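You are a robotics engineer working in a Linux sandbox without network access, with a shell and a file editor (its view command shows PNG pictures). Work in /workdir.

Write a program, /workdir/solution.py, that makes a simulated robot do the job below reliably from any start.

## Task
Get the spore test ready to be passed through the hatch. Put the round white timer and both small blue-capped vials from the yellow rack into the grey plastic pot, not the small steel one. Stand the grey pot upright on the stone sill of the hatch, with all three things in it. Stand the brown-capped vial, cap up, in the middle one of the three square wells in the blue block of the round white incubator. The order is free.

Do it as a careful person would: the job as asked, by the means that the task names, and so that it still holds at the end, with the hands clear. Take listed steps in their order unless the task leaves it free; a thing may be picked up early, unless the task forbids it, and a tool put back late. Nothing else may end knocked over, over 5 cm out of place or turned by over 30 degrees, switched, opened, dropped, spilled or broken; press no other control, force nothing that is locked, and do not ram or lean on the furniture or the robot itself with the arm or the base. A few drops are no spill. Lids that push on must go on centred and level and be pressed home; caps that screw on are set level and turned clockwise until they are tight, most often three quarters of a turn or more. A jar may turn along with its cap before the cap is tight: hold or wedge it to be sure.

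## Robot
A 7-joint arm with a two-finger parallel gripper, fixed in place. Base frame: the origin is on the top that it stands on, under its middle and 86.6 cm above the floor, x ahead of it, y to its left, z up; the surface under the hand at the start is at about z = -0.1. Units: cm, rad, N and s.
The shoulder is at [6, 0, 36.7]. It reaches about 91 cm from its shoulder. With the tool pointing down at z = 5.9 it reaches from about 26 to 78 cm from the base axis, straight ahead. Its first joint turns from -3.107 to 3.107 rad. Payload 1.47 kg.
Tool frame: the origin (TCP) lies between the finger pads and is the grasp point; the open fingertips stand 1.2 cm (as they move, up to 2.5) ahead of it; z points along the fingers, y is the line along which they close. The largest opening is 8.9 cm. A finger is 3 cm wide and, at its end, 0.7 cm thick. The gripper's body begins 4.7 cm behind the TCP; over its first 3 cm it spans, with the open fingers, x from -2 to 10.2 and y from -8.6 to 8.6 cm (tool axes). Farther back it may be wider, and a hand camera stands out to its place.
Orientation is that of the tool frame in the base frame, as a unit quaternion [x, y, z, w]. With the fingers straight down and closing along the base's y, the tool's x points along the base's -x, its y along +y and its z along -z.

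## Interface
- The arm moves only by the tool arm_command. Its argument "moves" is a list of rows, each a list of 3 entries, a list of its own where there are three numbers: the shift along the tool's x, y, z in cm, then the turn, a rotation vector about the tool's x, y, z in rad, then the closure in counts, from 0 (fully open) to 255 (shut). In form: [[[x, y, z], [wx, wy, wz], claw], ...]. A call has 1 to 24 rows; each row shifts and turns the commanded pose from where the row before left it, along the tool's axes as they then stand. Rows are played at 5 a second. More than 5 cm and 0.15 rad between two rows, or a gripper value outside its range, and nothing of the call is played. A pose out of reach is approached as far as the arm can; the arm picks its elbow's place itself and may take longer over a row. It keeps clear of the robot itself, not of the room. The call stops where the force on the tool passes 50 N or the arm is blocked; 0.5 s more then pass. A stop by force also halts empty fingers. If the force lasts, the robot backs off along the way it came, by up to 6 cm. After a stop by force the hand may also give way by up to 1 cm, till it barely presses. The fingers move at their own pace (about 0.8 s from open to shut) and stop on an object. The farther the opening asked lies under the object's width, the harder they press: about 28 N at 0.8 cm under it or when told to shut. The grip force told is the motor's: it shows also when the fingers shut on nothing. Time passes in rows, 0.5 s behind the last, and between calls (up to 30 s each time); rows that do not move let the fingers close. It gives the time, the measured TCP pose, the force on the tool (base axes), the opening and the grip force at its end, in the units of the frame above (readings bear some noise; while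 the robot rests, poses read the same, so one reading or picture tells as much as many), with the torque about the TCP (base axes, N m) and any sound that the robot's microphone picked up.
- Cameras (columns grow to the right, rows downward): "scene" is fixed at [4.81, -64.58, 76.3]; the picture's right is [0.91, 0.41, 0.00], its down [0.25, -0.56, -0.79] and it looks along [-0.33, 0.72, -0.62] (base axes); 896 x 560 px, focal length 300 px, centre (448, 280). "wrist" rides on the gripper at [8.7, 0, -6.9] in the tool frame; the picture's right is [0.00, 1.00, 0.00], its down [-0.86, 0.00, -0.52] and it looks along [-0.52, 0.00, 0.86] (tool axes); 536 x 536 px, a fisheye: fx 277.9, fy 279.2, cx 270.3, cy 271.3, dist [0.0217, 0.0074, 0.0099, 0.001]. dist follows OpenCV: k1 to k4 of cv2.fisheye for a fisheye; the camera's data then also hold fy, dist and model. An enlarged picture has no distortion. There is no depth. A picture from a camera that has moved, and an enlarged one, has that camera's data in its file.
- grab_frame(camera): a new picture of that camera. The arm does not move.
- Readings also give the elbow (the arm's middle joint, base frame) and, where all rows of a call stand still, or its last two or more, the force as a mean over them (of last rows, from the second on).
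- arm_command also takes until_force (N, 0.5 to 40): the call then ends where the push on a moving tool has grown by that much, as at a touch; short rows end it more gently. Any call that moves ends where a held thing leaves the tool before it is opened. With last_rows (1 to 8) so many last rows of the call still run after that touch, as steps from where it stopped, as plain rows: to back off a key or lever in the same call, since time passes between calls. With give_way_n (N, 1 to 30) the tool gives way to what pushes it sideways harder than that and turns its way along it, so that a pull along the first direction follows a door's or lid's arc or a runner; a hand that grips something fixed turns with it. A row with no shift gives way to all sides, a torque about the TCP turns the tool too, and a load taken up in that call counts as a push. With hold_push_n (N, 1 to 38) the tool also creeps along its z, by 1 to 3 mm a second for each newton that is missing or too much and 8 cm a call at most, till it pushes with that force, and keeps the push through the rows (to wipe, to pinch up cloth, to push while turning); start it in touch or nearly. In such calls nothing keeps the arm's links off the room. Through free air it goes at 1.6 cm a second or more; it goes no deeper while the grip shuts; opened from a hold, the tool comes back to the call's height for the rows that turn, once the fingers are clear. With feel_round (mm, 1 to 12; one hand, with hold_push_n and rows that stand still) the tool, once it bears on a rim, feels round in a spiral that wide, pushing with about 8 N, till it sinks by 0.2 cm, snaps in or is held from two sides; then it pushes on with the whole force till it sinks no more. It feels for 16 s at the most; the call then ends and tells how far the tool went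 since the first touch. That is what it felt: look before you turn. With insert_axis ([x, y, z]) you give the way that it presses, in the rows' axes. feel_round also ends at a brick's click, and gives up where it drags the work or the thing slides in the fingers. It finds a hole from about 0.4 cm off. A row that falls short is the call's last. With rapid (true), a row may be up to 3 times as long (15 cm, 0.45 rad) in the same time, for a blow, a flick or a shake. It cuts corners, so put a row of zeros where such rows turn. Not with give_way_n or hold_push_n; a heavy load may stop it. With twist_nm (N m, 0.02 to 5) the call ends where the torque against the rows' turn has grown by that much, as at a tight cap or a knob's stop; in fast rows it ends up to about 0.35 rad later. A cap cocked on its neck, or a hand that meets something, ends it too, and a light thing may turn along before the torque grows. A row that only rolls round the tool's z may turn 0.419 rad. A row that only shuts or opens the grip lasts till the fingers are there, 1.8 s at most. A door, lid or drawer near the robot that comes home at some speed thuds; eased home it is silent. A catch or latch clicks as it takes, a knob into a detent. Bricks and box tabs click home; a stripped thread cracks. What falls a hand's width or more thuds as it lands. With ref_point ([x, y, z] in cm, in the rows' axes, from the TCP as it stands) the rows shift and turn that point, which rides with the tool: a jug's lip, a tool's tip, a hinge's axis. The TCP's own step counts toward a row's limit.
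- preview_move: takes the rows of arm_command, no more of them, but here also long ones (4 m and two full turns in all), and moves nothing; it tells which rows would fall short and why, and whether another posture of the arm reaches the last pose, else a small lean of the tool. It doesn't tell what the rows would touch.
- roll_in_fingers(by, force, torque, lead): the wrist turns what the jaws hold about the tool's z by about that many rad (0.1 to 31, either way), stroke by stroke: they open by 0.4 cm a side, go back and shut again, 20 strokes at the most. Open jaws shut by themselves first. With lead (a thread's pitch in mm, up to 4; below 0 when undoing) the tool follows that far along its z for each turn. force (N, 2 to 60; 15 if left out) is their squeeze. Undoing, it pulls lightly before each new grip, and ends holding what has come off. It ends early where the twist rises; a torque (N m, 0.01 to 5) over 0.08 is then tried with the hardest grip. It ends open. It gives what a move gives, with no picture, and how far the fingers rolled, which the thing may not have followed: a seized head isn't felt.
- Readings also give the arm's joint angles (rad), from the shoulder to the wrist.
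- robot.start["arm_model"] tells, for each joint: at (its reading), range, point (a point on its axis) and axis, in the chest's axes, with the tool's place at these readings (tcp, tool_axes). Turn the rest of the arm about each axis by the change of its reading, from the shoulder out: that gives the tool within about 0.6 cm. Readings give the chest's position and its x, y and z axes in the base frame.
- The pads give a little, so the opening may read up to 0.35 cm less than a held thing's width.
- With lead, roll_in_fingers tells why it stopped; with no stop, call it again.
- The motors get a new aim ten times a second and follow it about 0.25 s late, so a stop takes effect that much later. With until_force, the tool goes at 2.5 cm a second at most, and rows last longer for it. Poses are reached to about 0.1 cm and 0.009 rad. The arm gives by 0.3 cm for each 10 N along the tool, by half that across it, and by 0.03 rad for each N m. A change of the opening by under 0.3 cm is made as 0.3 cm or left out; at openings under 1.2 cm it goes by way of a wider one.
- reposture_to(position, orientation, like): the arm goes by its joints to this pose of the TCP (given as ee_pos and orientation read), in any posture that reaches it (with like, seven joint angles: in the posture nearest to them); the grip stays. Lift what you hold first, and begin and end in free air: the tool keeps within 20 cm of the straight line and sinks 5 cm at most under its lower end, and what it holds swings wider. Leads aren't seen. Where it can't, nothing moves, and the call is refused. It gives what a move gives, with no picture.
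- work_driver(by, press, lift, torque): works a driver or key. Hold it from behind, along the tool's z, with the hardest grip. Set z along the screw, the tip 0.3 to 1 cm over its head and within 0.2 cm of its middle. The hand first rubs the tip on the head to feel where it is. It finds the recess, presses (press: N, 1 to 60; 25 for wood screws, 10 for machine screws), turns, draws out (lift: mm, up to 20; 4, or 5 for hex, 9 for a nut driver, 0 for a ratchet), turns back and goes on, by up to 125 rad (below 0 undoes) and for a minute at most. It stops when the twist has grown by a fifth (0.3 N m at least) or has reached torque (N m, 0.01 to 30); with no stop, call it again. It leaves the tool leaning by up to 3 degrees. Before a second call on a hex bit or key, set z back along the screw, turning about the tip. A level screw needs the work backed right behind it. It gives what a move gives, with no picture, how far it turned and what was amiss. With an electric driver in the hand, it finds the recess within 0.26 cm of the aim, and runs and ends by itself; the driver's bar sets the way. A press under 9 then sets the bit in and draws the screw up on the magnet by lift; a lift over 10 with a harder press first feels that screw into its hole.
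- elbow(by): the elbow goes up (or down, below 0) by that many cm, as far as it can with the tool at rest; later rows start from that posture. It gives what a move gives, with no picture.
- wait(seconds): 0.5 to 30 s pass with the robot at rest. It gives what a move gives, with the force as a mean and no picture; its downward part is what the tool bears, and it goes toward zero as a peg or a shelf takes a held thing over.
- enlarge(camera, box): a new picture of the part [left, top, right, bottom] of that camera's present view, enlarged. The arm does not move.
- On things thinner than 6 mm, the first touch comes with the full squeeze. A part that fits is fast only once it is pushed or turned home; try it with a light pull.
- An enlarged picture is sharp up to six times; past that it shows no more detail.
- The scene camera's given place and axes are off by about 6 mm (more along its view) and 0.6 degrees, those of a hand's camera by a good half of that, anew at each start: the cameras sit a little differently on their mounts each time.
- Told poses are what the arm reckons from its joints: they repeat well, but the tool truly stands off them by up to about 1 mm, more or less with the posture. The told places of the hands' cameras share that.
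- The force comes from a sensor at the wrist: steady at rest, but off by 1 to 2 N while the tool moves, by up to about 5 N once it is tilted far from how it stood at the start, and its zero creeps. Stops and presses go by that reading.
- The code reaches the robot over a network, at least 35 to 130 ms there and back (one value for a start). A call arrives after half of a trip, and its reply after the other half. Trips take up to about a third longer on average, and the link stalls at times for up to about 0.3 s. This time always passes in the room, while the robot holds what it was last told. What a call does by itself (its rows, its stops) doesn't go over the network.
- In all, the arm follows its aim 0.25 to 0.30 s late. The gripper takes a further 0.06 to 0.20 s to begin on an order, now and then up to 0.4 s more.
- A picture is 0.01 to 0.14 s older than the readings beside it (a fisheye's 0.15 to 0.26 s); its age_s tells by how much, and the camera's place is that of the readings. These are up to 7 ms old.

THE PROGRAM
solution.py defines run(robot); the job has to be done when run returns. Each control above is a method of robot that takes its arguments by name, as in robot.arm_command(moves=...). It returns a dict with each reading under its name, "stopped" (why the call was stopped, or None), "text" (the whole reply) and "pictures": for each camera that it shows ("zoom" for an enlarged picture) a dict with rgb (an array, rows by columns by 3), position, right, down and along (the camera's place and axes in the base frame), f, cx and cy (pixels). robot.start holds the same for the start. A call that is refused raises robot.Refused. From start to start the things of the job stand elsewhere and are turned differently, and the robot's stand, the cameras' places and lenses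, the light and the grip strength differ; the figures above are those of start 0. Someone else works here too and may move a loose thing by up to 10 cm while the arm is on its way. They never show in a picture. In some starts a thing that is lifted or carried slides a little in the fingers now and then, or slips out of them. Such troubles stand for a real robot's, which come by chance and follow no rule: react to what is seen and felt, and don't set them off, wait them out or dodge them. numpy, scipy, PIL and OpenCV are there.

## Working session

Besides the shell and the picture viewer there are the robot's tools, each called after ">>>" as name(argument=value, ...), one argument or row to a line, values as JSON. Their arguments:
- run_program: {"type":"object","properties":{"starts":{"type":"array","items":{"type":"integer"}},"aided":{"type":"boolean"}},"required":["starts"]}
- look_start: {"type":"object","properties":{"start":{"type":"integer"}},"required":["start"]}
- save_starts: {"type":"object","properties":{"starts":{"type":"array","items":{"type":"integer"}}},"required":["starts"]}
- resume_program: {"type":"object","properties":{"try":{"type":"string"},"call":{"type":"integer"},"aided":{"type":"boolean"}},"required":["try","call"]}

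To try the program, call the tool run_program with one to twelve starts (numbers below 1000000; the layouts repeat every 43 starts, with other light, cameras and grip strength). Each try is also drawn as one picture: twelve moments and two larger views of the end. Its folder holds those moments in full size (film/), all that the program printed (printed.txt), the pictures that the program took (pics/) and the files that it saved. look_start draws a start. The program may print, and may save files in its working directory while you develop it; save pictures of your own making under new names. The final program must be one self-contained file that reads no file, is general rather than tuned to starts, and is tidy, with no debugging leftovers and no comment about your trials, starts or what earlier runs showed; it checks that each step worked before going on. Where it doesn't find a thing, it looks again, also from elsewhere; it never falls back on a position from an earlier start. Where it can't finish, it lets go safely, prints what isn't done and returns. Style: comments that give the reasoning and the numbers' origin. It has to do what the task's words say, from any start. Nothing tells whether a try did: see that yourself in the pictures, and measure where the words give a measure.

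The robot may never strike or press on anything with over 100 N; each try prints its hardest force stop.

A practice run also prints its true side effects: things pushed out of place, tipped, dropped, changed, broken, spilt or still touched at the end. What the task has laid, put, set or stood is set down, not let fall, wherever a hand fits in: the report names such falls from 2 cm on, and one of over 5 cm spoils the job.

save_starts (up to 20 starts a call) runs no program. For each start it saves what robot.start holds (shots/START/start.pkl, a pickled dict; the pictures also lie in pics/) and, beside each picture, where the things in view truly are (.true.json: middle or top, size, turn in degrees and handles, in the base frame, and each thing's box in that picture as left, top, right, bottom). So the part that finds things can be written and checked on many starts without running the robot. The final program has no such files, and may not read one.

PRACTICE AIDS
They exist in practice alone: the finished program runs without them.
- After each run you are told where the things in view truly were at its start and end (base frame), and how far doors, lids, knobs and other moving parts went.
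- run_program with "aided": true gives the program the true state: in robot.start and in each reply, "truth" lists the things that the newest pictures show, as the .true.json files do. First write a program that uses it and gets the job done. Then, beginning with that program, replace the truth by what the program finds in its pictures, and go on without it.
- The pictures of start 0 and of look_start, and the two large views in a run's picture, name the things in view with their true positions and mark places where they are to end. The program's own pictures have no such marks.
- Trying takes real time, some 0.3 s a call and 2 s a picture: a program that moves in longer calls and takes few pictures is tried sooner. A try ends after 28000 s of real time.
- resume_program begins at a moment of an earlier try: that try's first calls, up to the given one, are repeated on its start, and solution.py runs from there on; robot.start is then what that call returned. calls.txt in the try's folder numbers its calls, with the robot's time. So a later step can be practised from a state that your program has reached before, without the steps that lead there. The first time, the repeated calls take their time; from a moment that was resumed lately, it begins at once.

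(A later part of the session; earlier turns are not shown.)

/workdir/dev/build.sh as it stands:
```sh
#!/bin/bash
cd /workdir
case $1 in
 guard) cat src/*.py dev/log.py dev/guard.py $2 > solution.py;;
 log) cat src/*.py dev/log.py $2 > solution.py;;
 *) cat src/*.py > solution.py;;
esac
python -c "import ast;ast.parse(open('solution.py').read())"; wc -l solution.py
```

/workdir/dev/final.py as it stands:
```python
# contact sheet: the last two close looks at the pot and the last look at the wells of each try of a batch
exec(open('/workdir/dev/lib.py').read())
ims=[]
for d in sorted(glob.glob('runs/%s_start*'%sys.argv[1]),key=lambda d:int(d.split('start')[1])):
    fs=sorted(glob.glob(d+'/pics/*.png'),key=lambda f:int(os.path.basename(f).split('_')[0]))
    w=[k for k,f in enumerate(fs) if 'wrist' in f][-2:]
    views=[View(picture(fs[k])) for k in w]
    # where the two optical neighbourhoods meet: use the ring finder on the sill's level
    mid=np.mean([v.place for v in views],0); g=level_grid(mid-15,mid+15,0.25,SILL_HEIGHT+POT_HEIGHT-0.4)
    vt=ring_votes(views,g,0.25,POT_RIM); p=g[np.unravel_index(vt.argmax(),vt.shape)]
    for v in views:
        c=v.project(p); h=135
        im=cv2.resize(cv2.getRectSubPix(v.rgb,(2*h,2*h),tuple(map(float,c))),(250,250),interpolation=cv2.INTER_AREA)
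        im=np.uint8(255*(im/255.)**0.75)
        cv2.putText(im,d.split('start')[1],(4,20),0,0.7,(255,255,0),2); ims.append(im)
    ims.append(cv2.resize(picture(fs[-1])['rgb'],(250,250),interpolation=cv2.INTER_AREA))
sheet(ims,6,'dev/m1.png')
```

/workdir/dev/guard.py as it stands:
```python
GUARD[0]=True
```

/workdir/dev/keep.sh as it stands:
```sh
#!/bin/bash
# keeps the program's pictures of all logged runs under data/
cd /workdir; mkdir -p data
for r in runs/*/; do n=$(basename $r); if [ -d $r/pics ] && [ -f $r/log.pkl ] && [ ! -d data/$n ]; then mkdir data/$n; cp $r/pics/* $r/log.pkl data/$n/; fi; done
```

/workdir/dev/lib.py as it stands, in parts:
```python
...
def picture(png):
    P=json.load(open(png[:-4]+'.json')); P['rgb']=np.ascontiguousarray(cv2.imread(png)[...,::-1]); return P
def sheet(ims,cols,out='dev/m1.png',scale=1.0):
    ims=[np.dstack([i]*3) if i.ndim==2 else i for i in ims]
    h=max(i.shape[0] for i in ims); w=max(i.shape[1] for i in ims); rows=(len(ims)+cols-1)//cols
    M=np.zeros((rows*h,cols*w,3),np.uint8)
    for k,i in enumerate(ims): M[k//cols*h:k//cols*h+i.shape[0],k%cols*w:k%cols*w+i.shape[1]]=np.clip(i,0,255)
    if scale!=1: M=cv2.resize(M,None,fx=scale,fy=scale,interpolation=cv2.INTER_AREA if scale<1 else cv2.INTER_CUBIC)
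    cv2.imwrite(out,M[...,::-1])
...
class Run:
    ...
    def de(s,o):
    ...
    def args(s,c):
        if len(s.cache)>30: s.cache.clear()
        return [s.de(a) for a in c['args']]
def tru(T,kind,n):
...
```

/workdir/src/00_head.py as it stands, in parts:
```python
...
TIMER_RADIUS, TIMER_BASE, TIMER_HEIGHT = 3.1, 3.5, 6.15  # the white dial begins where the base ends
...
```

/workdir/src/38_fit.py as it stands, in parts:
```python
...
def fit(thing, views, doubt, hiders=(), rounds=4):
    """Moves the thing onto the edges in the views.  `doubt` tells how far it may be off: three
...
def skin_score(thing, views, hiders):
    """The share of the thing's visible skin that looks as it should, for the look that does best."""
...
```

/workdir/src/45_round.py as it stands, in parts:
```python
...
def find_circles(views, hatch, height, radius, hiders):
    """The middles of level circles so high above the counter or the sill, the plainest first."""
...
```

View /workdir/dev/m2.png

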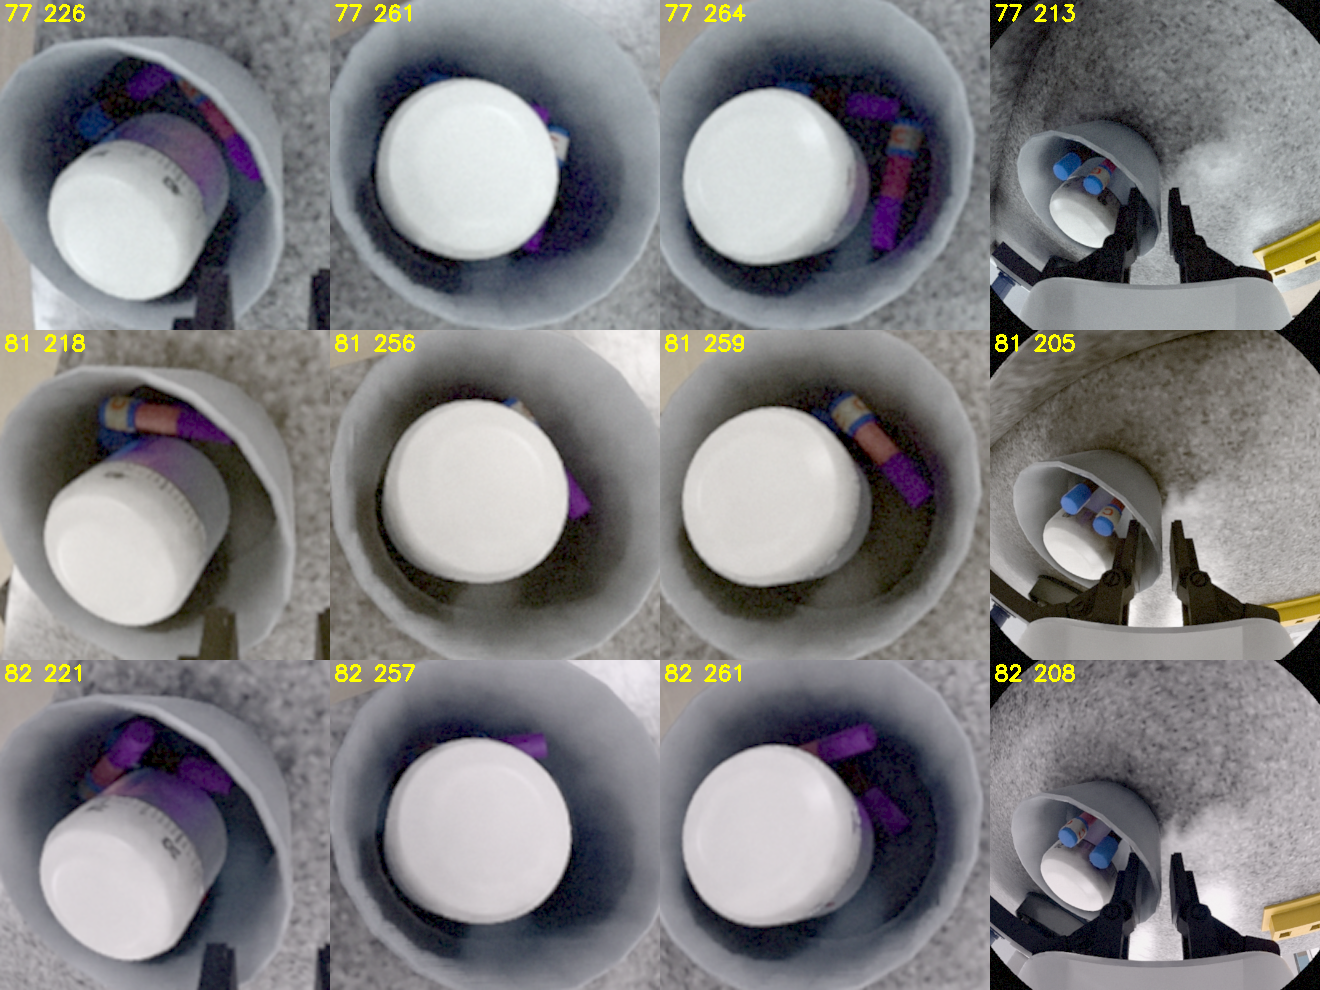

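>>> run_program(
  starts=[84,85,86,87,88,89,90,91,92,93,94,95],
)

```text
start 84: the program ran to its end; ended at 403 s after 241 calls; force stops 0; side effects: none; picture: runs/028_start84/film.png
truly, at the start (base frame, cm): kitchen timer middle [37.2, -23.7, 1.3], turned 71.0 degrees; drip pot middle [42.7, -6.2, 2.6], turned 82.0 degrees; blue-capped control spore vial middle [38.8, -36.9, 3.0], turned -41.0 degrees; blue-capped processed spore vial middle [42.0, -39.6, 3.0], turned -41.0 degrees; hatch sill top [38.7, 29.0, 7.4], turned -41.0 degrees; brown-capped processed spore vial middle [35.6, -34.2, 3.0], turned -41.0 degrees; incubator middle well top [73.6, -45.6, 3.6], turned -41.0 degrees; dial middle [37.2, -23.7, 4.4], turned to 0.0 degrees (shut 0.0, open 355.0); vial rack middle [40.4, -38.3, 1.1], turned -41.0 degrees
truly, at the end (base frame, cm): kitchen timer middle [54.5, 14.8, 9.5], turned 54.0 degrees; drip pot middle [55.5, 13.9, 10.4], turned 66.0 degrees; blue-capped control spore vial middle [58.2, 13.7, 9.0], turned 30.0 degrees; hatch sill top [38.7, 29.0, 7.4], turned -41.0 degrees; brown-capped processed spore vial middle [73.5, -45.6, 6.4], turned -25.0 degrees; incubator middle well top [73.6, -45.6, 3.6], turned -41.0 degrees; vial rack middle [40.4, -38.3, 1.1], turned -41.0 degrees; gallipot middle [61.3, -24.6, 1.8], turned -41.0 degrees
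truly, parts that move: dial turns from 0 (shut) to 355 (open) degrees: 0 at the start, 0 to 0.1 on the way, 0.1 at the end; sealer jaw turns from 0 (shut) to 36 (open) degrees: 36 at the start, 36 to 36 on the way, 36 at the end

start 85: the program ran to its end; ended at 552 s after 317 calls; force stops 0; side effects: none; picture: runs/028_start85/film.png
truly, at the start (base frame, cm): kitchen timer middle [6.7, -19.3, 1.0], turned -75.0 degrees; drip pot middle [30.8, -33.3, 2.4], turned 147.0 degrees; blue-capped control spore vial middle [27.1, -49.2, 2.7], turned -51.0 degrees; blue-capped processed spore vial middle [29.7, -52.5, 2.7], turned -51.0 degrees; hatch sill top [38.8, 15.6, 7.1], turned -51.0 degrees; brown-capped processed spore vial middle [24.4, -46.0, 2.7], turned -51.0 degrees; incubator middle well top [59.7, -64.0, 3.3], turned -51.0 degrees; hatch right bolt middle [54.8, -21.9, 56.6], slid to 0.0 (shut 0.0, open 4.0)
truly, at the end (base frame, cm): kitchen timer middle [45.1, 8.6, 9.2], turned -89.0 degrees; drip pot middle [44.8, 7.2, 10.2], turned 101.0 degrees; blue-capped control spore vial middle [45.2, 3.9, 10.3], turned -65.0 degrees; blue-capped processed spore vial middle [43.0, 4.3, 10.3], turned -101.0 degrees; hatch sill top [38.8, 15.6, 7.1], turned -51.0 degrees; brown-capped processed spore vial middle [59.9, -64.2, 6.2], turned -23.0 degrees; incubator middle well top [59.7, -64.0, 3.3], turned -51.0 degrees; vial rack middle [28.4, -50.9, 0.8], turned -51.0 degrees; gallipot middle [51.4, -41.2, 1.5], turned -51.0 degrees
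truly, parts that move: hatch right bolt slides from 0 (shut) to 40 (open) mm: 0 at the start, 0 to 0 on the way, 0 at the end; dial turns from 0 (shut) to 355 (open) degrees: 0 at the start, 0 to 0.7 on the way, 0.7 at the end; sealer jaw turns from 0 (shut) to 36 (open) degrees: 36 at the start, 36 to 36 on the way, 36 at the end
Looking again: the brown-capped vial slipped out of the fingers.

start 86: the program ran to its end; ended at 385 s after 234 calls; force stops 0; side effects: none; picture: runs/028_start86/film.png
truly, at the start (base frame, cm): kitchen timer middle [41.3, -9.9, 1.6], turned -23.0 degrees; drip pot middle [41.4, 25.1, 2.9], turned -12.0 degrees; blue-capped control spore vial middle [51.2, 0.4, 3.3], turned 1.0 degrees; blue-capped processed spore vial middle [55.4, 0.5, 3.3], turned 1.0 degrees; hatch sill top [7.1, 49.3, 7.7], turned 1.0 degrees; brown-capped processed spore vial middle [47.0, 0.3, 3.3], turned 1.0 degrees; incubator middle well top [82.9, 17.2, 3.9], turned 1.0 degrees; dial middle [41.3, -9.9, 4.6], turned to 0.0 degrees (shut 0.0, open 355.0); vial rack middle [53.3, 0.5, 1.4], turned 1.0 degrees
truly, at the end (base frame, cm): drip pot middle [29.7, 48.9, 10.7], turned -38.0 degrees; blue-capped control spore vial middle [33.2, 46.6, 10.8], turned 10.0 degrees; hatch sill top [7.1, 49.3, 7.7], turned 1.0 degrees; brown-capped processed spore vial middle [82.9, 17.1, 6.7], turned 16.0 degrees; incubator middle well top [82.9, 17.2, 3.9], turned 1.0 degrees; vial rack middle [53.3, 0.5, 1.4], turned 1.0 degrees; gallipot middle [59.7, 24.6, 2.1], turned 1.0 degrees
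truly, parts that move: dial turns from 0 (shut) to 355 (open) degrees: 0 at the start, 0 to 0 on the way, 0 at the end; sealer jaw turns from 0 (shut) to 36 (open) degrees: 36 at the start, 36 to 36 on the way, 36 at the end; hatch right bolt slides from 0 (shut) to 40 (open) mm: 0 at the start, 0 to 0 on the way, 0 at the end

start 87: the program ran to its end; ended at 496 s after 305 calls; force stops 0; side effects: none; picture: runs/028_start87/film.png
truly, at the start (base frame, cm): kitchen timer middle [10.9, -41.4, 1.6], turned 53.0 degrees; drip pot middle [30.3, -5.6, 2.9], turned -143.0 degrees; blue-capped control spore vial middle [29.2, -39.6, 3.3], turned -46.0 degrees; blue-capped processed spore vial middle [32.1, -42.6, 3.3], turned -46.0 degrees; hatch sill top [35.7, 26.0, 7.7], turned -46.0 degrees; brown-capped processed spore vial middle [26.3, -36.5, 3.3], turned -46.0 degrees; incubator middle well top [62.9, -51.8, 3.9], turned -46.0 degrees; dial middle [10.9, -41.4, 4.7], turned to 0.0 degrees (shut 0.0, open 355.0); vial rack middle [30.6, -41.1, 1.4], turned -46.0 degrees
truly, at the end (base frame, cm): kitchen timer middle [51.2, 11.2, 9.8], turned 38.0 degrees; drip pot middle [50.8, 9.8, 10.7], turned 118.0 degrees; blue-capped control spore vial middle [49.1, 6.8, 10.9], turned -133.0 degrees; blue-capped processed spore vial middle [51.6, 6.9, 10.9], turned -56.0 degrees; hatch sill top [35.7, 26.0, 7.7], turned -46.0 degrees; brown-capped processed spore vial middle [62.9, -51.8, 6.7], turned -31.0 degrees; incubator middle well top [62.9, -51.8, 3.9], turned -46.0 degrees; vial rack middle [30.6, -41.1, 1.4], turned -46.0 degrees; gallipot middle [52.8, -29.6, 2.1], turned -46.0 degrees
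truly, parts that move: dial turns from 0 (shut) to 355 (open) degrees: 0 at the start, 0 to 0 on the way, 0 at the end; sealer jaw turns from 0 (shut) to 36 (open) degrees: 36 at the start, 36 to 36 on the way, 36 at the end
Looking again: lifting the blue-capped vial failed (stopped in row 5: the held thing left the tool; the commanded pose is now the measured one).

start 88: the program ran to its end; ended at 426 s after 245 calls; force stops 0; side effects: none; picture: runs/028_start88/film.png
truly, at the start (base frame, cm): kitchen timer middle [22.6, -24.6, 0.8], turned -151.0 degrees; drip pot middle [21.4, 12.0, 2.2], turned -21.0 degrees; blue-capped control spore vial middle [50.7, -11.4, 2.5], turned -5.0 degrees; blue-capped processed spore vial middle [54.9, -11.8, 2.5], turned -5.0 degrees; hatch sill top [12.3, 42.1, 6.9], turned -5.0 degrees; brown-capped processed spore vial middle [46.6, -11.1, 2.5], turned -5.0 degrees; incubator middle well top [84.1, 1.7, 3.1], turned -5.0 degrees; vial rack middle [52.8, -11.6, 0.6], turned -5.0 degrees; dial middle [22.6, -24.6, 3.9], turned to 0.0 degrees (shut 0.0, open 355.0)
truly, at the end (base frame, cm): drip pot middle [34.9, 39.9, 10.0], turned -52.0 degrees; blue-capped control spore vial middle [38.3, 38.9, 10.1], turned -87.0 degrees; blue-capped processed spore vial middle [38.3, 41.1, 10.1], turned 43.0 degrees; hatch sill top [12.3, 42.1, 6.9], turned -5.0 degrees; brown-capped processed spore vial middle [84.0, 1.7, 5.9], turned 11.0 degrees; incubator middle well top [84.1, 1.7, 3.1], turned -5.0 degrees; vial rack middle [52.8, -11.6, 0.6], turned -5.0 degrees; gallipot middle [61.9, 11.7, 1.3], turned -5.0 degrees
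truly, parts that move: dial turns from 0 (shut) to 355 (open) degrees: 0 at the start, 0 to 2.7 on the way, 1 at the end; sealer jaw turns from 0 (shut) to 36 (open) degrees: 36 at the start, 36 to 36 on the way, 36 at the end

start 89: the program ran to its end; ended at 400 s after 240 calls; force stops 0; side effects: none; picture: runs/028_start89/film.png
truly, at the start (base frame, cm): kitchen timer middle [22.2, -7.7, 1.1], turned -133.0 degrees; drip pot middle [52.7, 10.4, 2.4], turned -5.0 degrees; blue-capped control spore vial middle [58.4, -7.5, 2.8], turned 2.0 degrees; blue-capped processed spore vial middle [62.6, -7.4, 2.8], turned 2.0 degrees; hatch sill top [14.2, 41.3, 7.2], turned 2.0 degrees; brown-capped processed spore vial middle [54.2, -7.6, 2.8], turned 2.0 degrees; incubator middle well top [90.1, 9.4, 3.4], turned 2.0 degrees; dial middle [22.2, -7.7, 4.1], turned to 0.0 degrees (shut 0.0, open 355.0); gallipot middle [66.9, 16.7, 1.6], turned 2.0 degrees
truly, at the end (base frame, cm): kitchen timer middle [34.9, 41.4, 9.3], turned -112.0 degrees; drip pot middle [36.2, 41.2, 10.2], turned -14.0 degrees; blue-capped control spore vial middle [39.3, 40.6, 8.8], turned -4.0 degrees; hatch sill top [14.2, 41.3, 7.2], turned 2.0 degrees; brown-capped processed spore vial middle [90.0, 9.3, 6.2], turned 17.0 degrees; incubator middle well top [90.1, 9.4, 3.4], turned 2.0 degrees; vial rack middle [60.5, -7.4, 0.9], turned 2.0 degrees; gallipot middle [66.9, 16.7, 1.6], turned 2.0 degrees
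truly, parts that move: dial turns from 0 (shut) to 355 (open) degrees: 0 at the start, 0 to 0.4 on the way, 0.4 at the end; sealer jaw turns from 0 (shut) to 36 (open) degrees: 36 at the start, 36 to 36 on the way, 36 at the end

start 90: the program ran to its end; ended at 906 s after 573 calls; force stops 0; side effects: none; picture: runs/028_start90/film.png
truly, at the start (base frame, cm): kitchen timer middle [28.0, -13.0, 0.8], turned 117.0 degrees; drip pot middle [48.0, -13.2, 2.1], turned -18.0 degrees; blue-capped control spore vial middle [35.5, -38.0, 2.5], turned -43.0 degrees; blue-capped processed spore vial middle [38.6, -40.9, 2.5], turned -43.0 degrees; hatch sill top [38.7, 27.8, 6.9], turned -43.0 degrees; brown-capped processed spore vial middle [32.5, -35.1, 2.5], turned -43.0 degrees; incubator middle well top [69.8, -48.4, 3.1], turned -43.0 degrees; vial rack middle [37.1, -39.4, 0.6], turned -43.0 degrees; dial middle [28.0, -13.0, 3.9], turned to 0.0 degrees (shut 0.0, open 355.0)
truly, at the end (base frame, cm): kitchen timer middle [54.5, 13.1, 9.0], turned 87.0 degrees; drip pot middle [55.1, 11.9, 9.9], turned -53.0 degrees; blue-capped control spore vial middle [54.7, 7.6, 10.1], turned -69.0 degrees; blue-capped processed spore vial middle [57.9, 8.6, 10.1], turned 173.0 degrees; hatch sill top [38.7, 27.8, 6.9], turned -43.0 degrees; brown-capped processed spore vial middle [69.7, -48.4, 5.9], turned -9.0 degrees; incubator middle well top [69.8, -48.4, 3.1], turned -43.0 degrees; vial rack middle [37.1, -39.4, 0.6], turned -43.0 degrees; gallipot middle [58.6, -26.8, 1.3], turned -43.0 degrees
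truly, parts that move: dial turns from 0 (shut) to 355 (open) degrees: 0 at the start, 0 to 0.3 on the way, 0.3 at the end; sealer jaw turns from 0 (shut) to 36 (open) degrees: 36 at the start, 36 to 36 on the way, 36 at the end
Looking again: lifting the timer failed (stopped in row 6: the held thing left the tool; the commanded pose is now the measured one).
Looking again: lifting the timer failed (stopped in row 6: the held thing left the tool; the commanded pose is now the measured one).
Looking again: a move didn't get there (the held thing left the tool; the commanded pose is now the measured one).

start 91: the program ran to its end; ended at 369 s after 235 calls; force stops 0; side effects: none; picture: runs/028_start91/film.png
truly, at the start (base frame, cm): kitchen timer middle [17.6, -41.6, 1.6], turned 144.0 degrees; drip pot middle [36.9, -12.1, 2.9], turned 147.0 degrees; blue-capped control spore vial middle [34.6, -40.8, 3.3], turned -45.0 degrees; blue-capped processed spore vial middle [37.6, -43.8, 3.3], turned -45.0 degrees; hatch sill top [39.2, 24.9, 7.7], turned -45.0 degrees; brown-capped processed spore vial middle [31.6, -37.9, 3.3], turned -45.0 degrees; incubator middle well top [68.7, -52.0, 3.9], turned -45.0 degrees
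truly, at the end (base frame, cm): kitchen timer middle [53.3, 10.2, 9.8], turned 172.0 degrees; drip pot middle [54.1, 8.9, 10.7], turned 125.0 degrees; blue-capped processed spore vial middle [56.2, 7.4, 9.2], turned 172.0 degrees; brown-capped processed spore vial middle [68.7, -52.0, 6.7], turned -21.0 degrees; incubator middle well top [68.7, -52.0, 3.9], turned -45.0 degrees; vial rack middle [36.1, -42.3, 1.4], turned -45.0 degrees; gallipot middle [58.0, -30.1, 2.1], turned -45.0 degrees
truly, parts that move: dial turns from 0 (shut) to 355 (open) degrees: 0 at the start, 0 to 0 on the way, 0 at the end; sealer jaw turns from 0 (shut) to 36 (open) degrees: 36 at the start, 36 to 36 on the way, 36 at the end

start 92: the program ran to its end; ended at 400 s after 239 calls; force stops 0; side effects: none; picture: runs/028_start92/film.png
truly, at the start (base frame, cm): kitchen timer middle [12.4, -16.5, 1.1], turned -98.0 degrees; drip pot middle [34.9, -6.6, 2.4], turned 140.0 degrees; blue-capped control spore vial middle [38.4, -37.9, 2.8], turned -45.0 degrees; blue-capped processed spore vial middle [41.4, -40.8, 2.8], turned -45.0 degrees; hatch sill top [43.0, 27.9, 7.2], turned -45.0 degrees; brown-capped processed spore vial middle [35.4, -34.9, 2.8], turned -45.0 degrees; incubator middle well top [72.5, -49.0, 3.4], turned -45.0 degrees; gallipot middle [61.7, -27.2, 1.6], turned -45.0 degrees; vial rack middle [39.9, -39.3, 0.9], turned -45.0 degrees; dial middle [12.4, -16.5, 4.2], turned to 0.0 degrees (shut 0.0, open 355.0)
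truly, at the end (base frame, cm): drip pot middle [58.3, 11.6, 10.2], turned 98.0 degrees; hatch sill top [43.0, 27.9, 7.2], turned -45.0 degrees; brown-capped processed spore vial middle [72.4, -49.0, 6.2], turned -30.0 degrees; incubator middle well top [72.5, -49.0, 3.4], turned -45.0 degrees; vial rack middle [39.9, -39.3, 0.9], turned -45.0 degrees; gallipot middle [61.7, -27.2, 1.6], turned -45.0 degrees
truly, parts that move: dial turns from 0 (shut) to 355 (open) degrees: 0 at the start, 0 to 0.1 on the way, 0.1 at the end; sealer jaw turns from 0 (shut) to 36 (open) degrees: 36 at the start, 36 to 36 on the way, 36 at the end

start 93: the program ran to its end; ended at 409 s after 241 calls; force stops 0; side effects: none; picture: runs/028_start93/film.png
truly, at the start (base frame, cm): kitchen timer middle [13.3, -21.6, 1.3], turned 53.0 degrees; drip pot middle [37.5, 13.6, 2.6], turned 156.0 degrees; blue-capped control spore vial middle [52.7, -9.7, 3.0], turned 2.0 degrees; blue-capped processed spore vial middle [56.9, -9.5, 3.0], turned 2.0 degrees; hatch sill top [7.8, 38.6, 7.4], turned 2.0 degrees; brown-capped processed spore vial middle [48.5, -9.9, 3.0], turned 2.0 degrees; incubator middle well top [84.1, 7.6, 3.6], turned 2.0 degrees; gallipot middle [60.8, 14.7, 1.8], turned 2.0 degrees; vial rack middle [54.8, -9.6, 1.1], turned 2.0 degrees
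truly, at the end (base frame, cm): drip pot middle [30.0, 39.2, 10.4], turned 71.0 degrees; hatch sill top [7.8, 38.6, 7.4], turned 2.0 degrees; brown-capped processed spore vial middle [84.1, 7.5, 6.4], turned 19.0 degrees; incubator middle well top [84.1, 7.6, 3.6], turned 2.0 degrees; vial rack middle [54.8, -9.6, 1.1], turned 2.0 degrees; gallipot middle [60.8, 14.7, 1.8], turned 2.0 degrees
truly, parts that move: dial turns from 0 (shut) to 355 (open) degrees: 0 at the start, 0 to 0.4 on the way, 0.4 at the end; sealer jaw turns from 0 (shut) to 36 (open) degrees: 36 at the start, 36 to 36 on the way, 36 at the end

start 94: the program ran to its end; ended at 555 s after 330 calls; force stops 0; side effects: none; picture: runs/028_start94/film.png
truly, at the start (base frame, cm): kitchen timer middle [15.5, -27.8, 1.3], turned -138.0 degrees; drip pot middle [45.5, -20.4, 2.6], turned 26.0 degrees; blue-capped control spore vial middle [35.4, -44.6, 3.0], turned -45.0 degrees; blue-capped processed spore vial middle [38.4, -47.5, 3.0], turned -45.0 degrees; hatch sill top [40.0, 21.2, 7.4], turned -45.0 degrees; brown-capped processed spore vial middle [32.4, -41.6, 3.0], turned -45.0 degrees; incubator middle well top [69.5, -55.7, 3.6], turned -45.0 degrees; dial middle [15.5, -27.8, 4.4], turned to 0.0 degrees (shut 0.0, open 355.0); vial rack middle [36.9, -46.0, 1.1], turned -45.0 degrees; gallipot middle [58.8, -33.9, 1.8], turned -45.0 degrees; hatch right bolt middle [60.0, -14.4, 56.9], slid to 0.0 (shut 0.0, open 4.0)
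truly, at the end (base frame, cm): kitchen timer middle [56.1, 5.6, 9.5], turned -176.0 degrees; drip pot middle [55.7, 4.5, 10.4], turned -52.0 degrees; blue-capped processed spore vial middle [53.7, 1.9, 10.6], turned -96.0 degrees; hatch sill top [40.0, 21.2, 7.4], turned -45.0 degrees; brown-capped processed spore vial middle [69.5, -55.6, 6.4], turned -27.0 degrees; incubator middle well top [69.5, -55.7, 3.6], turned -45.0 degrees; vial rack middle [36.9, -46.0, 1.1], turned -45.0 degrees; gallipot middle [58.8, -33.9, 1.8], turned -45.0 degrees
truly, parts that move: dial turns from 0 (shut) to 355 (open) degrees: 0 at the start, 0 to 0 on the way, 0 at the end; hatch right bolt slides from 0 (shut) to 40 (open) mm: 0 at the start, 0 to 0 on the way, 0 at the end; sealer jaw turns from 0 (shut) to 36 (open) degrees: 36 at the start, 36 to 36 on the way, 36 at the end
Looking again: lifting the timer failed (stopped in row 6: the held thing left the tool; the commanded pose is now the measured one).

start 95: the program ran to its end; ended at 401 s after 242 calls; force stops 0; side effects: none; picture: runs/028_start95/film.png
truly, at the start (base frame, cm): kitchen timer middle [24.2, -6.1, 1.6], turned 7.0 degrees; drip pot middle [35.0, 3.4, 2.9], turned -64.0 degrees; blue-capped control spore vial middle [38.6, -33.8, 3.3], turned -44.0 degrees; blue-capped processed spore vial middle [41.6, -36.7, 3.3], turned -44.0 degrees; hatch sill top [42.1, 32.0, 7.7], turned -44.0 degrees; brown-capped processed spore vial middle [35.5, -30.8, 3.3], turned -44.0 degrees; incubator middle well top [72.8, -44.4, 3.9], turned -44.0 degrees; vial rack middle [40.1, -35.2, 1.4], turned -44.0 degrees; dial middle [24.2, -6.1, 4.6], turned to 0.0 degrees (shut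 0.0, open 355.0)
truly, at the end (base frame, cm): kitchen timer middle [56.0, 16.6, 9.8], turned 0.0 degrees; drip pot middle [57.3, 16.0, 10.7], turned -86.0 degrees; blue-capped control spore vial middle [61.1, 15.6, 10.9], turned 3.0 degrees; blue-capped processed spore vial middle [59.9, 16.7, 8.6], turned 8.0 degrees; hatch sill top [42.1, 32.0, 7.7], turned -44.0 degrees; brown-capped processed spore vial middle [72.7, -44.4, 6.7], turned -6.0 degrees; incubator middle well top [72.8, -44.4, 3.9], turned -44.0 degrees; vial rack middle [40.1, -35.2, 1.4], turned -44.0 degrees; gallipot middle [61.7, -22.7, 2.1], turned -44.0 degrees
truly, parts that move: dial turns from 0 (shut) to 355 (open) degrees: 0 at the start, 0 to 0.1 on the way, 0.1 at the end; sealer jaw turns from 0 (shut) to 36 (open) degrees: 36 at the start, 36 to 36 on the way, 36 at the end
```

```bash
cd /workdir && OMP_NUM_THREADS=1 python dev/final.py 028; sed -n 84,112p runs/028_start85/calls.txt | tr '\n' ';'; ls runs/028_start85/pics/*.png | xargs -n1 basename | sort -n | sed -n 22,42p | tr '\n' ' '
```

```text
84 158.0 s enlarge;85 163.6 s arm_command;86 166.7 s reposture_to;87 168.4 s reposture_to;88 169.6 s wait;89 169.7 s enlarge;90 170.8 s arm_command;91 173.9 s arm_command;92 175.0 s wait;93 175.2 s enlarge;94 177.4 s arm_command;95 178.2 s arm_command;96 180.1 s arm_command;97 182.7 s reposture_to;98 185.9 s reposture_to;99 187.1 s wait;100 187.2 s enlarge;101 188.2 s arm_command;102 193.7 s arm_command;103 195.8 s arm_command;104 198.1 s arm_command;105 200.4 s arm_command;106 203.0 s reposture_to;107 204.5 s arm_command;108 205.6 s wait;109 205.8 s grab_frame;110 209.6 s reposture_to;111 210.7 s wait;112 210.8 s grab_frame;094_zoom.png 100_zoom.png 105_zoom.png 111_zoom.png 116_zoom.png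 124_zoom.png 134_wrist.png 138_wrist.png 142_wrist.png 147_wrist.png 150_wrist.png 153_wrist.png 157_zoom.png 160_zoom.png 163_wrist.png 167_wrist.png 171_wrist.png 176_wrist.png 179_wrist.png 182_zoom.png 187_zoom.png 
```

View /workdir/dev/m1.png

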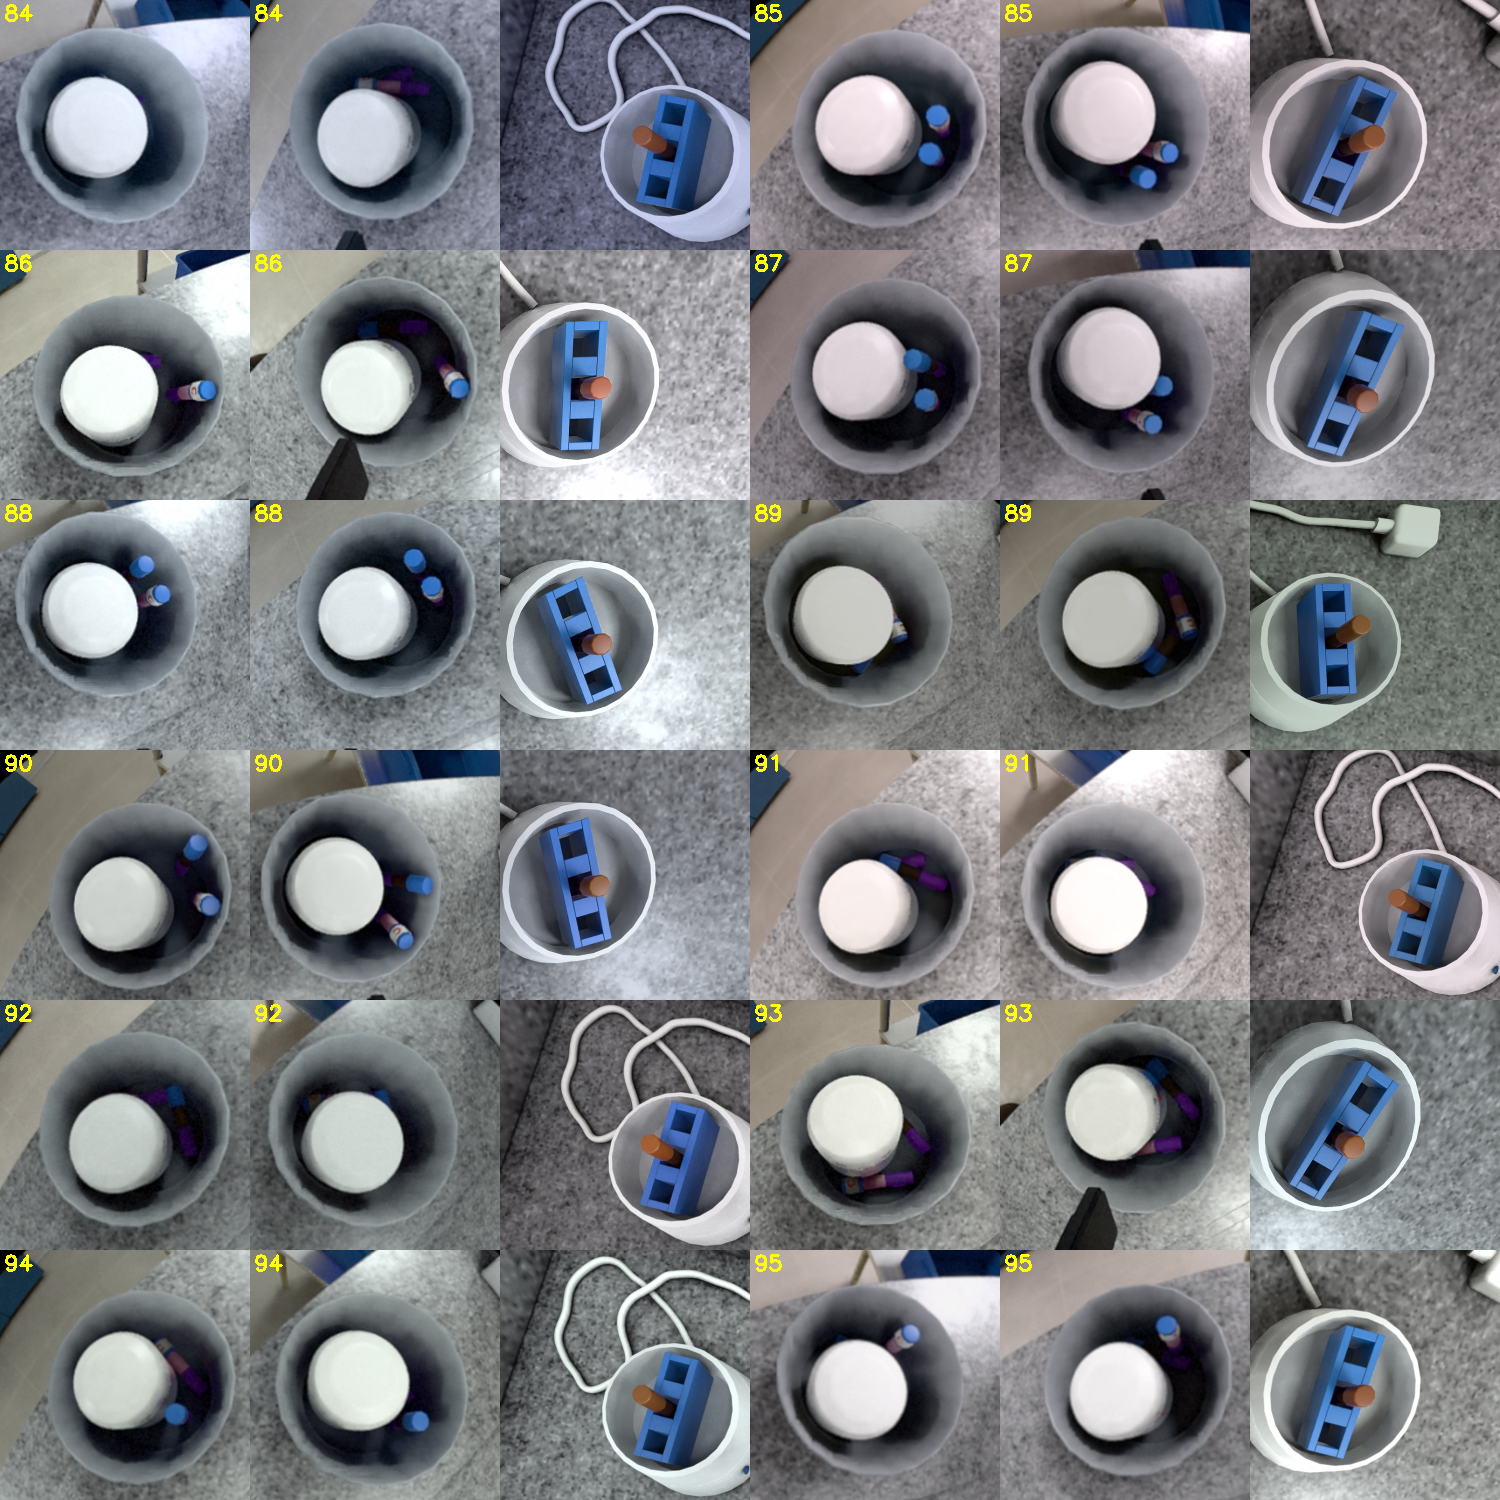

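```bash
cd /workdir && cp solution.py /tmp/final_v1.py && python - <<'E'
exec(open('/workdir/dev/lib.py').read())
sheet([cv2.resize(picture('runs/028_start85/pics/%s.png'%n)['rgb'],(400,400)) for n in ('111_zoom','116_zoom','124_zoom','157_zoom')],4,'dev/m2.png')
E
dev/build.sh log
```

```text
1805 solution.py
```

View /workdir/dev/m2.png

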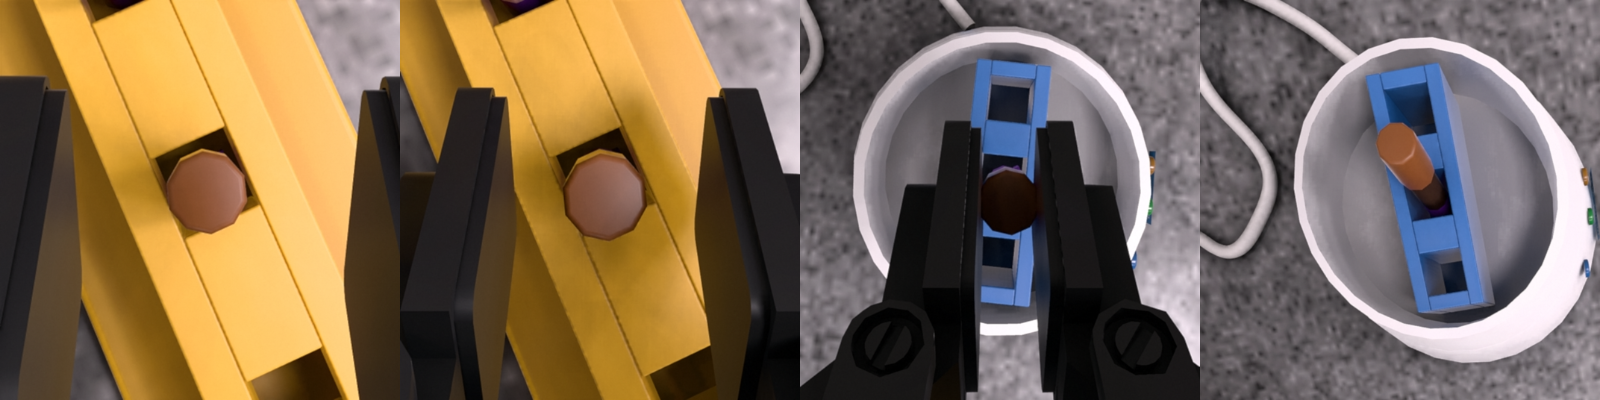

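>>> run_program(
  starts=[85,90],
  aided=true,
)

```text
start 85: the program ran to its end; ended at 576 s after 337 calls; force stops 0; side effects: none; picture: runs/029_start85/film.png
truly, at the start (base frame, cm): kitchen timer middle [6.7, -19.3, 1.0], turned -75.0 degrees; drip pot middle [30.8, -33.3, 2.4], turned 147.0 degrees; blue-capped control spore vial middle [27.1, -49.2, 2.7], turned -51.0 degrees; blue-capped processed spore vial middle [29.7, -52.5, 2.7], turned -51.0 degrees; hatch sill top [38.8, 15.6, 7.1], turned -51.0 degrees; brown-capped processed spore vial middle [24.4, -46.0, 2.7], turned -51.0 degrees; incubator middle well top [59.7, -64.0, 3.3], turned -51.0 degrees; hatch right bolt middle [54.8, -21.9, 56.6], slid to 0.0 (shut 0.0, open 4.0)
truly, at the end (base frame, cm): kitchen timer middle [45.0, 8.5, 9.2], turned -96.0 degrees; drip pot middle [44.6, 7.1, 10.2], turned 102.0 degrees; blue-capped control spore vial middle [41.9, 6.5, 9.1], turned 114.0 degrees; hatch sill top [38.8, 15.6, 7.1], turned -51.0 degrees; brown-capped processed spore vial middle [59.7, -64.1, 6.1], turned -21.0 degrees; incubator middle well top [59.7, -64.0, 3.3], turned -51.0 degrees; vial rack middle [28.4, -50.9, 0.8], turned -51.0 degrees; gallipot middle [51.4, -41.2, 1.5], turned -51.0 degrees
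truly, parts that move: hatch right bolt slides from 0 (shut) to 40 (open) mm: 0 at the start, 0 to 0 on the way, 0 at the end; dial turns from 0 (shut) to 355 (open) degrees: 0 at the start, 0 to 0.4 on the way, 0.4 at the end
   [arm_command] call 121 t=219.8 stopped in row 6: the held thing left the tool; th [0.1, -0.2, 0.1] []
Looking again: lifting the timer failed (stopped in row 6: the held thing left the tool; the commanded pose is now the measured one).
  MISS find_nea move blue-capped pr 46 [-0.35  0.33 -0.05]
  MISS find_tim  kitchen timer 53 [ 0.4   0.7  -0.18]
brown 1.15 dz-0.07; dz6.57; timer 6.11 dz0.37; blue- 1.15 dz0.20; blue- 1.15 dz0.63; grey  0.88 dz-0.20; end t 575.9 calls 337 pics 78 cpu 74

start 90: the program ran to its end; ended at 2811 s after 1528 calls; force stops 0; side effects: none; picture: runs/029_start90/film.png
truly, at the start (base frame, cm): kitchen timer middle [28.0, -13.0, 0.8], turned 117.0 degrees; drip pot middle [48.0, -13.2, 2.1], turned -18.0 degrees; blue-capped control spore vial middle [35.5, -38.0, 2.5], turned -43.0 degrees; blue-capped processed spore vial middle [38.6, -40.9, 2.5], turned -43.0 degrees; hatch sill top [38.7, 27.8, 6.9], turned -43.0 degrees; brown-capped processed spore vial middle [32.5, -35.1, 2.5], turned -43.0 degrees; incubator middle well top [69.8, -48.4, 3.1], turned -43.0 degrees; vial rack middle [37.1, -39.4, 0.6], turned -43.0 degrees; dial middle [28.0, -13.0, 3.9], turned to 0.0 degrees (shut 0.0, open 355.0)
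truly, at the end (base frame, cm): kitchen timer middle [54.7, 12.3, 10.4], turned 92.0 degrees; drip pot middle [54.6, 12.4, 9.9], turned -160.0 degrees; blue-capped control spore vial middle [40.1, -29.2, 1.9], turned 66.0 degrees; blue-capped processed spore vial middle [30.5, -45.0, 1.9], turned -37.0 degrees; hatch sill top [38.7, 27.8, 6.9], turned -43.0 degrees; brown-capped processed spore vial middle [69.7, -48.5, 5.9], turned -7.0 degrees; incubator middle well top [69.8, -48.4, 3.1], turned -43.0 degrees; vial rack middle [37.1, -39.4, 0.6], turned -43.0 degrees; gallipot middle [58.6, -26.8, 1.3], turned -43.0 degrees
truly, parts that move: dial turns from 0 (shut) to 355 (open) degrees: 0 at the start, 0 to 0.7 on the way, 0.7 at the end; sealer jaw turns from 0 (shut) to 36 (open) degrees: 36 at the start, 36 to 36 on the way, 36 at the end
   ! drip pot moved 9.6 t=185.7 call 111 [39.7, -8.4, 2.1] 0
   [reposture_to] call 121 t=199.0 the held thing left the tool; the commanded pose i [-0.1, 0.3, 0.6] []
Looking again: a move didn't get there (the held thing left the tool; the commanded pose is now the measured one).
Looking again: no grip on the blue-capped vial has room.
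  MISS find_tim  kitchen timer 41 none
Looking again: no grip on the blue-capped vial has room.
Looking again: no grip on the blue-capped vial has room.
Looking again: no grip on the blue-capped vial has room.
Looking again: no grip on the blue-capped vial has room.
  MISS find_tim  kitchen timer 109 none
Looking again: no grip on the blue-capped vial has room.
Looking again: no grip on the blue-capped vial has room.
Looking again: no grip on the blue-capped vial has room.
Looking again: no grip on the blue-capped vial has room.
Looking again: no grip on the blue-capped vial has room.
  MISS find_tim  kitchen timer 194 none
Looking again: no grip on the blue-capped vial has room.
Looking again: no grip on the blue-capped vial has room.
  MISS find_tim  kitchen timer 245 none
  MISS find_tim  kitchen timer 249 none
  MISS find_tim  kitchen timer 259 none
Not done: the blue-capped vial isn't in the grey pot.
Not done: the blue-capped vial isn't in the grey pot.
brown 1.15 dz0.09; timer 6.19 dz8.09; blue- 1.15 dz-0.15; blue- 1.23 dz-0.14; blue- 1.20 dz-0.14; blue- 1.20 dz-0.12; blue- 1.20 dz-0.13; blue- 1.23 dz-0.07; blue- 1.20 dz-0.13; blue- 1.20 dz-0.08; blue- 1.15 dz0.03; blue- 1.23 dz-0.12; blue- 1.23 dz-0.11; blue- 1.15 dz-0.15; grey  0.87 dz0.06; R1429 R1430 R1431 R1431 R1432 end t 2811.1 calls 1523 pics 359 cpu 802
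```

```bash
cd /workdir && dev/keep.sh; cat > /tmp/v.py <<'E'
exec(open('/workdir/dev/lib.py').read())
R=Run('029_start90'); ims=[]
for k,c in enumerate(R.calls):
    if c['name']=='find_timer' and (k<60 or k>240):
        views,hatch,hiders=R.args(c); t=tru(c['truth'],Timer,'kitchen timer'); r=R.de(c['result'])
        f,s=fit(t,views,(0.3,0.3,0.3,0.1,0.1,0.1),hiders)
        cs=find_circles(views,hatch,TIMER_RADIUS,TIMER_RADIUS+0.5,hiders)[:6]
        print(k,len(views),'axis',t.axis,'found',r and (r.middle-t.middle,r.axis,round(r.merit,2)),'from truth %.2f skin %.2f'%(s,skin_score(f,views,hiders)),'circle',np.array([np.linalg.norm(x-t.middle) for x in cs]).min().round(1))
        if k in (45,249): ims+=[cv2.resize(v.rgb,(400,400)) for v in views[-2:]]
sheet(ims,4,'dev/m2.png')
E
OMP_NUM_THREADS=1 python /tmp/v.py
```

```text
4 6 axis [0. 0. 1.] found (array([-0.04, -0.09,  0.09]), array([0., 0., 1.]), np.float64(0.93)) from truth 0.69 skin 1.00 circle 1.1
8 13 axis [0. 0. 1.] found (array([-0.05, -0.05,  0.07]), array([0., 0., 1.]), np.float64(0.93)) from truth 0.69 skin 0.99 circle 0.7
24 6 axis [-0.86  0.51  0.  ] found (array([-0.2 ,  0.22, -0.1 ]), array([-0.85,  0.52,  0.  ]), np.float64(0.83)) from truth 0.66 skin 0.73 circle 1.0
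28 10 axis [-0.86  0.51  0.  ] found (array([-0.14,  0.06,  0.06]), array([-0.86,  0.51,  0.  ]), np.float64(0.87)) from truth 0.66 skin 0.80 circle 1.0
41 6 axis [-0.86  0.51  0.  ] found None from truth 0.66 skin 0.76 circle 28.4
45 10 axis [-0.86  0.51  0.  ] found (array([-0.16,  0.09,  0.06]), array([-0.86,  0.52,  0.01]), np.float64(0.87)) from truth 0.67 skin 0.80 circle 1.0
58 6 axis [-0.86  0.51  0.  ] found (array([-0.21,  0.21, -0.12]), array([-0.86,  0.51,  0.  ]), np.float64(0.84)) from truth 0.66 skin 0.75 circle 1.0
245 6 axis [1.   0.03 0.  ] found None from truth 0.65 skin 0.73 circle 13.1
249 10 axis [1.   0.03 0.  ] found None from truth 0.67 skin 0.82 circle 52.0
259 19 axis [1.   0.03 0.  ] found None from truth 0.71 skin 0.71 circle 39.6
263 23 axis [1.   0.03 0.  ] found (array([ 0.04, -0.02,  0.04]), array([1.  , 0.03, 0.  ]), np.float64(0.91)) from truth 0.72 skin 0.75 circle 1.3
```

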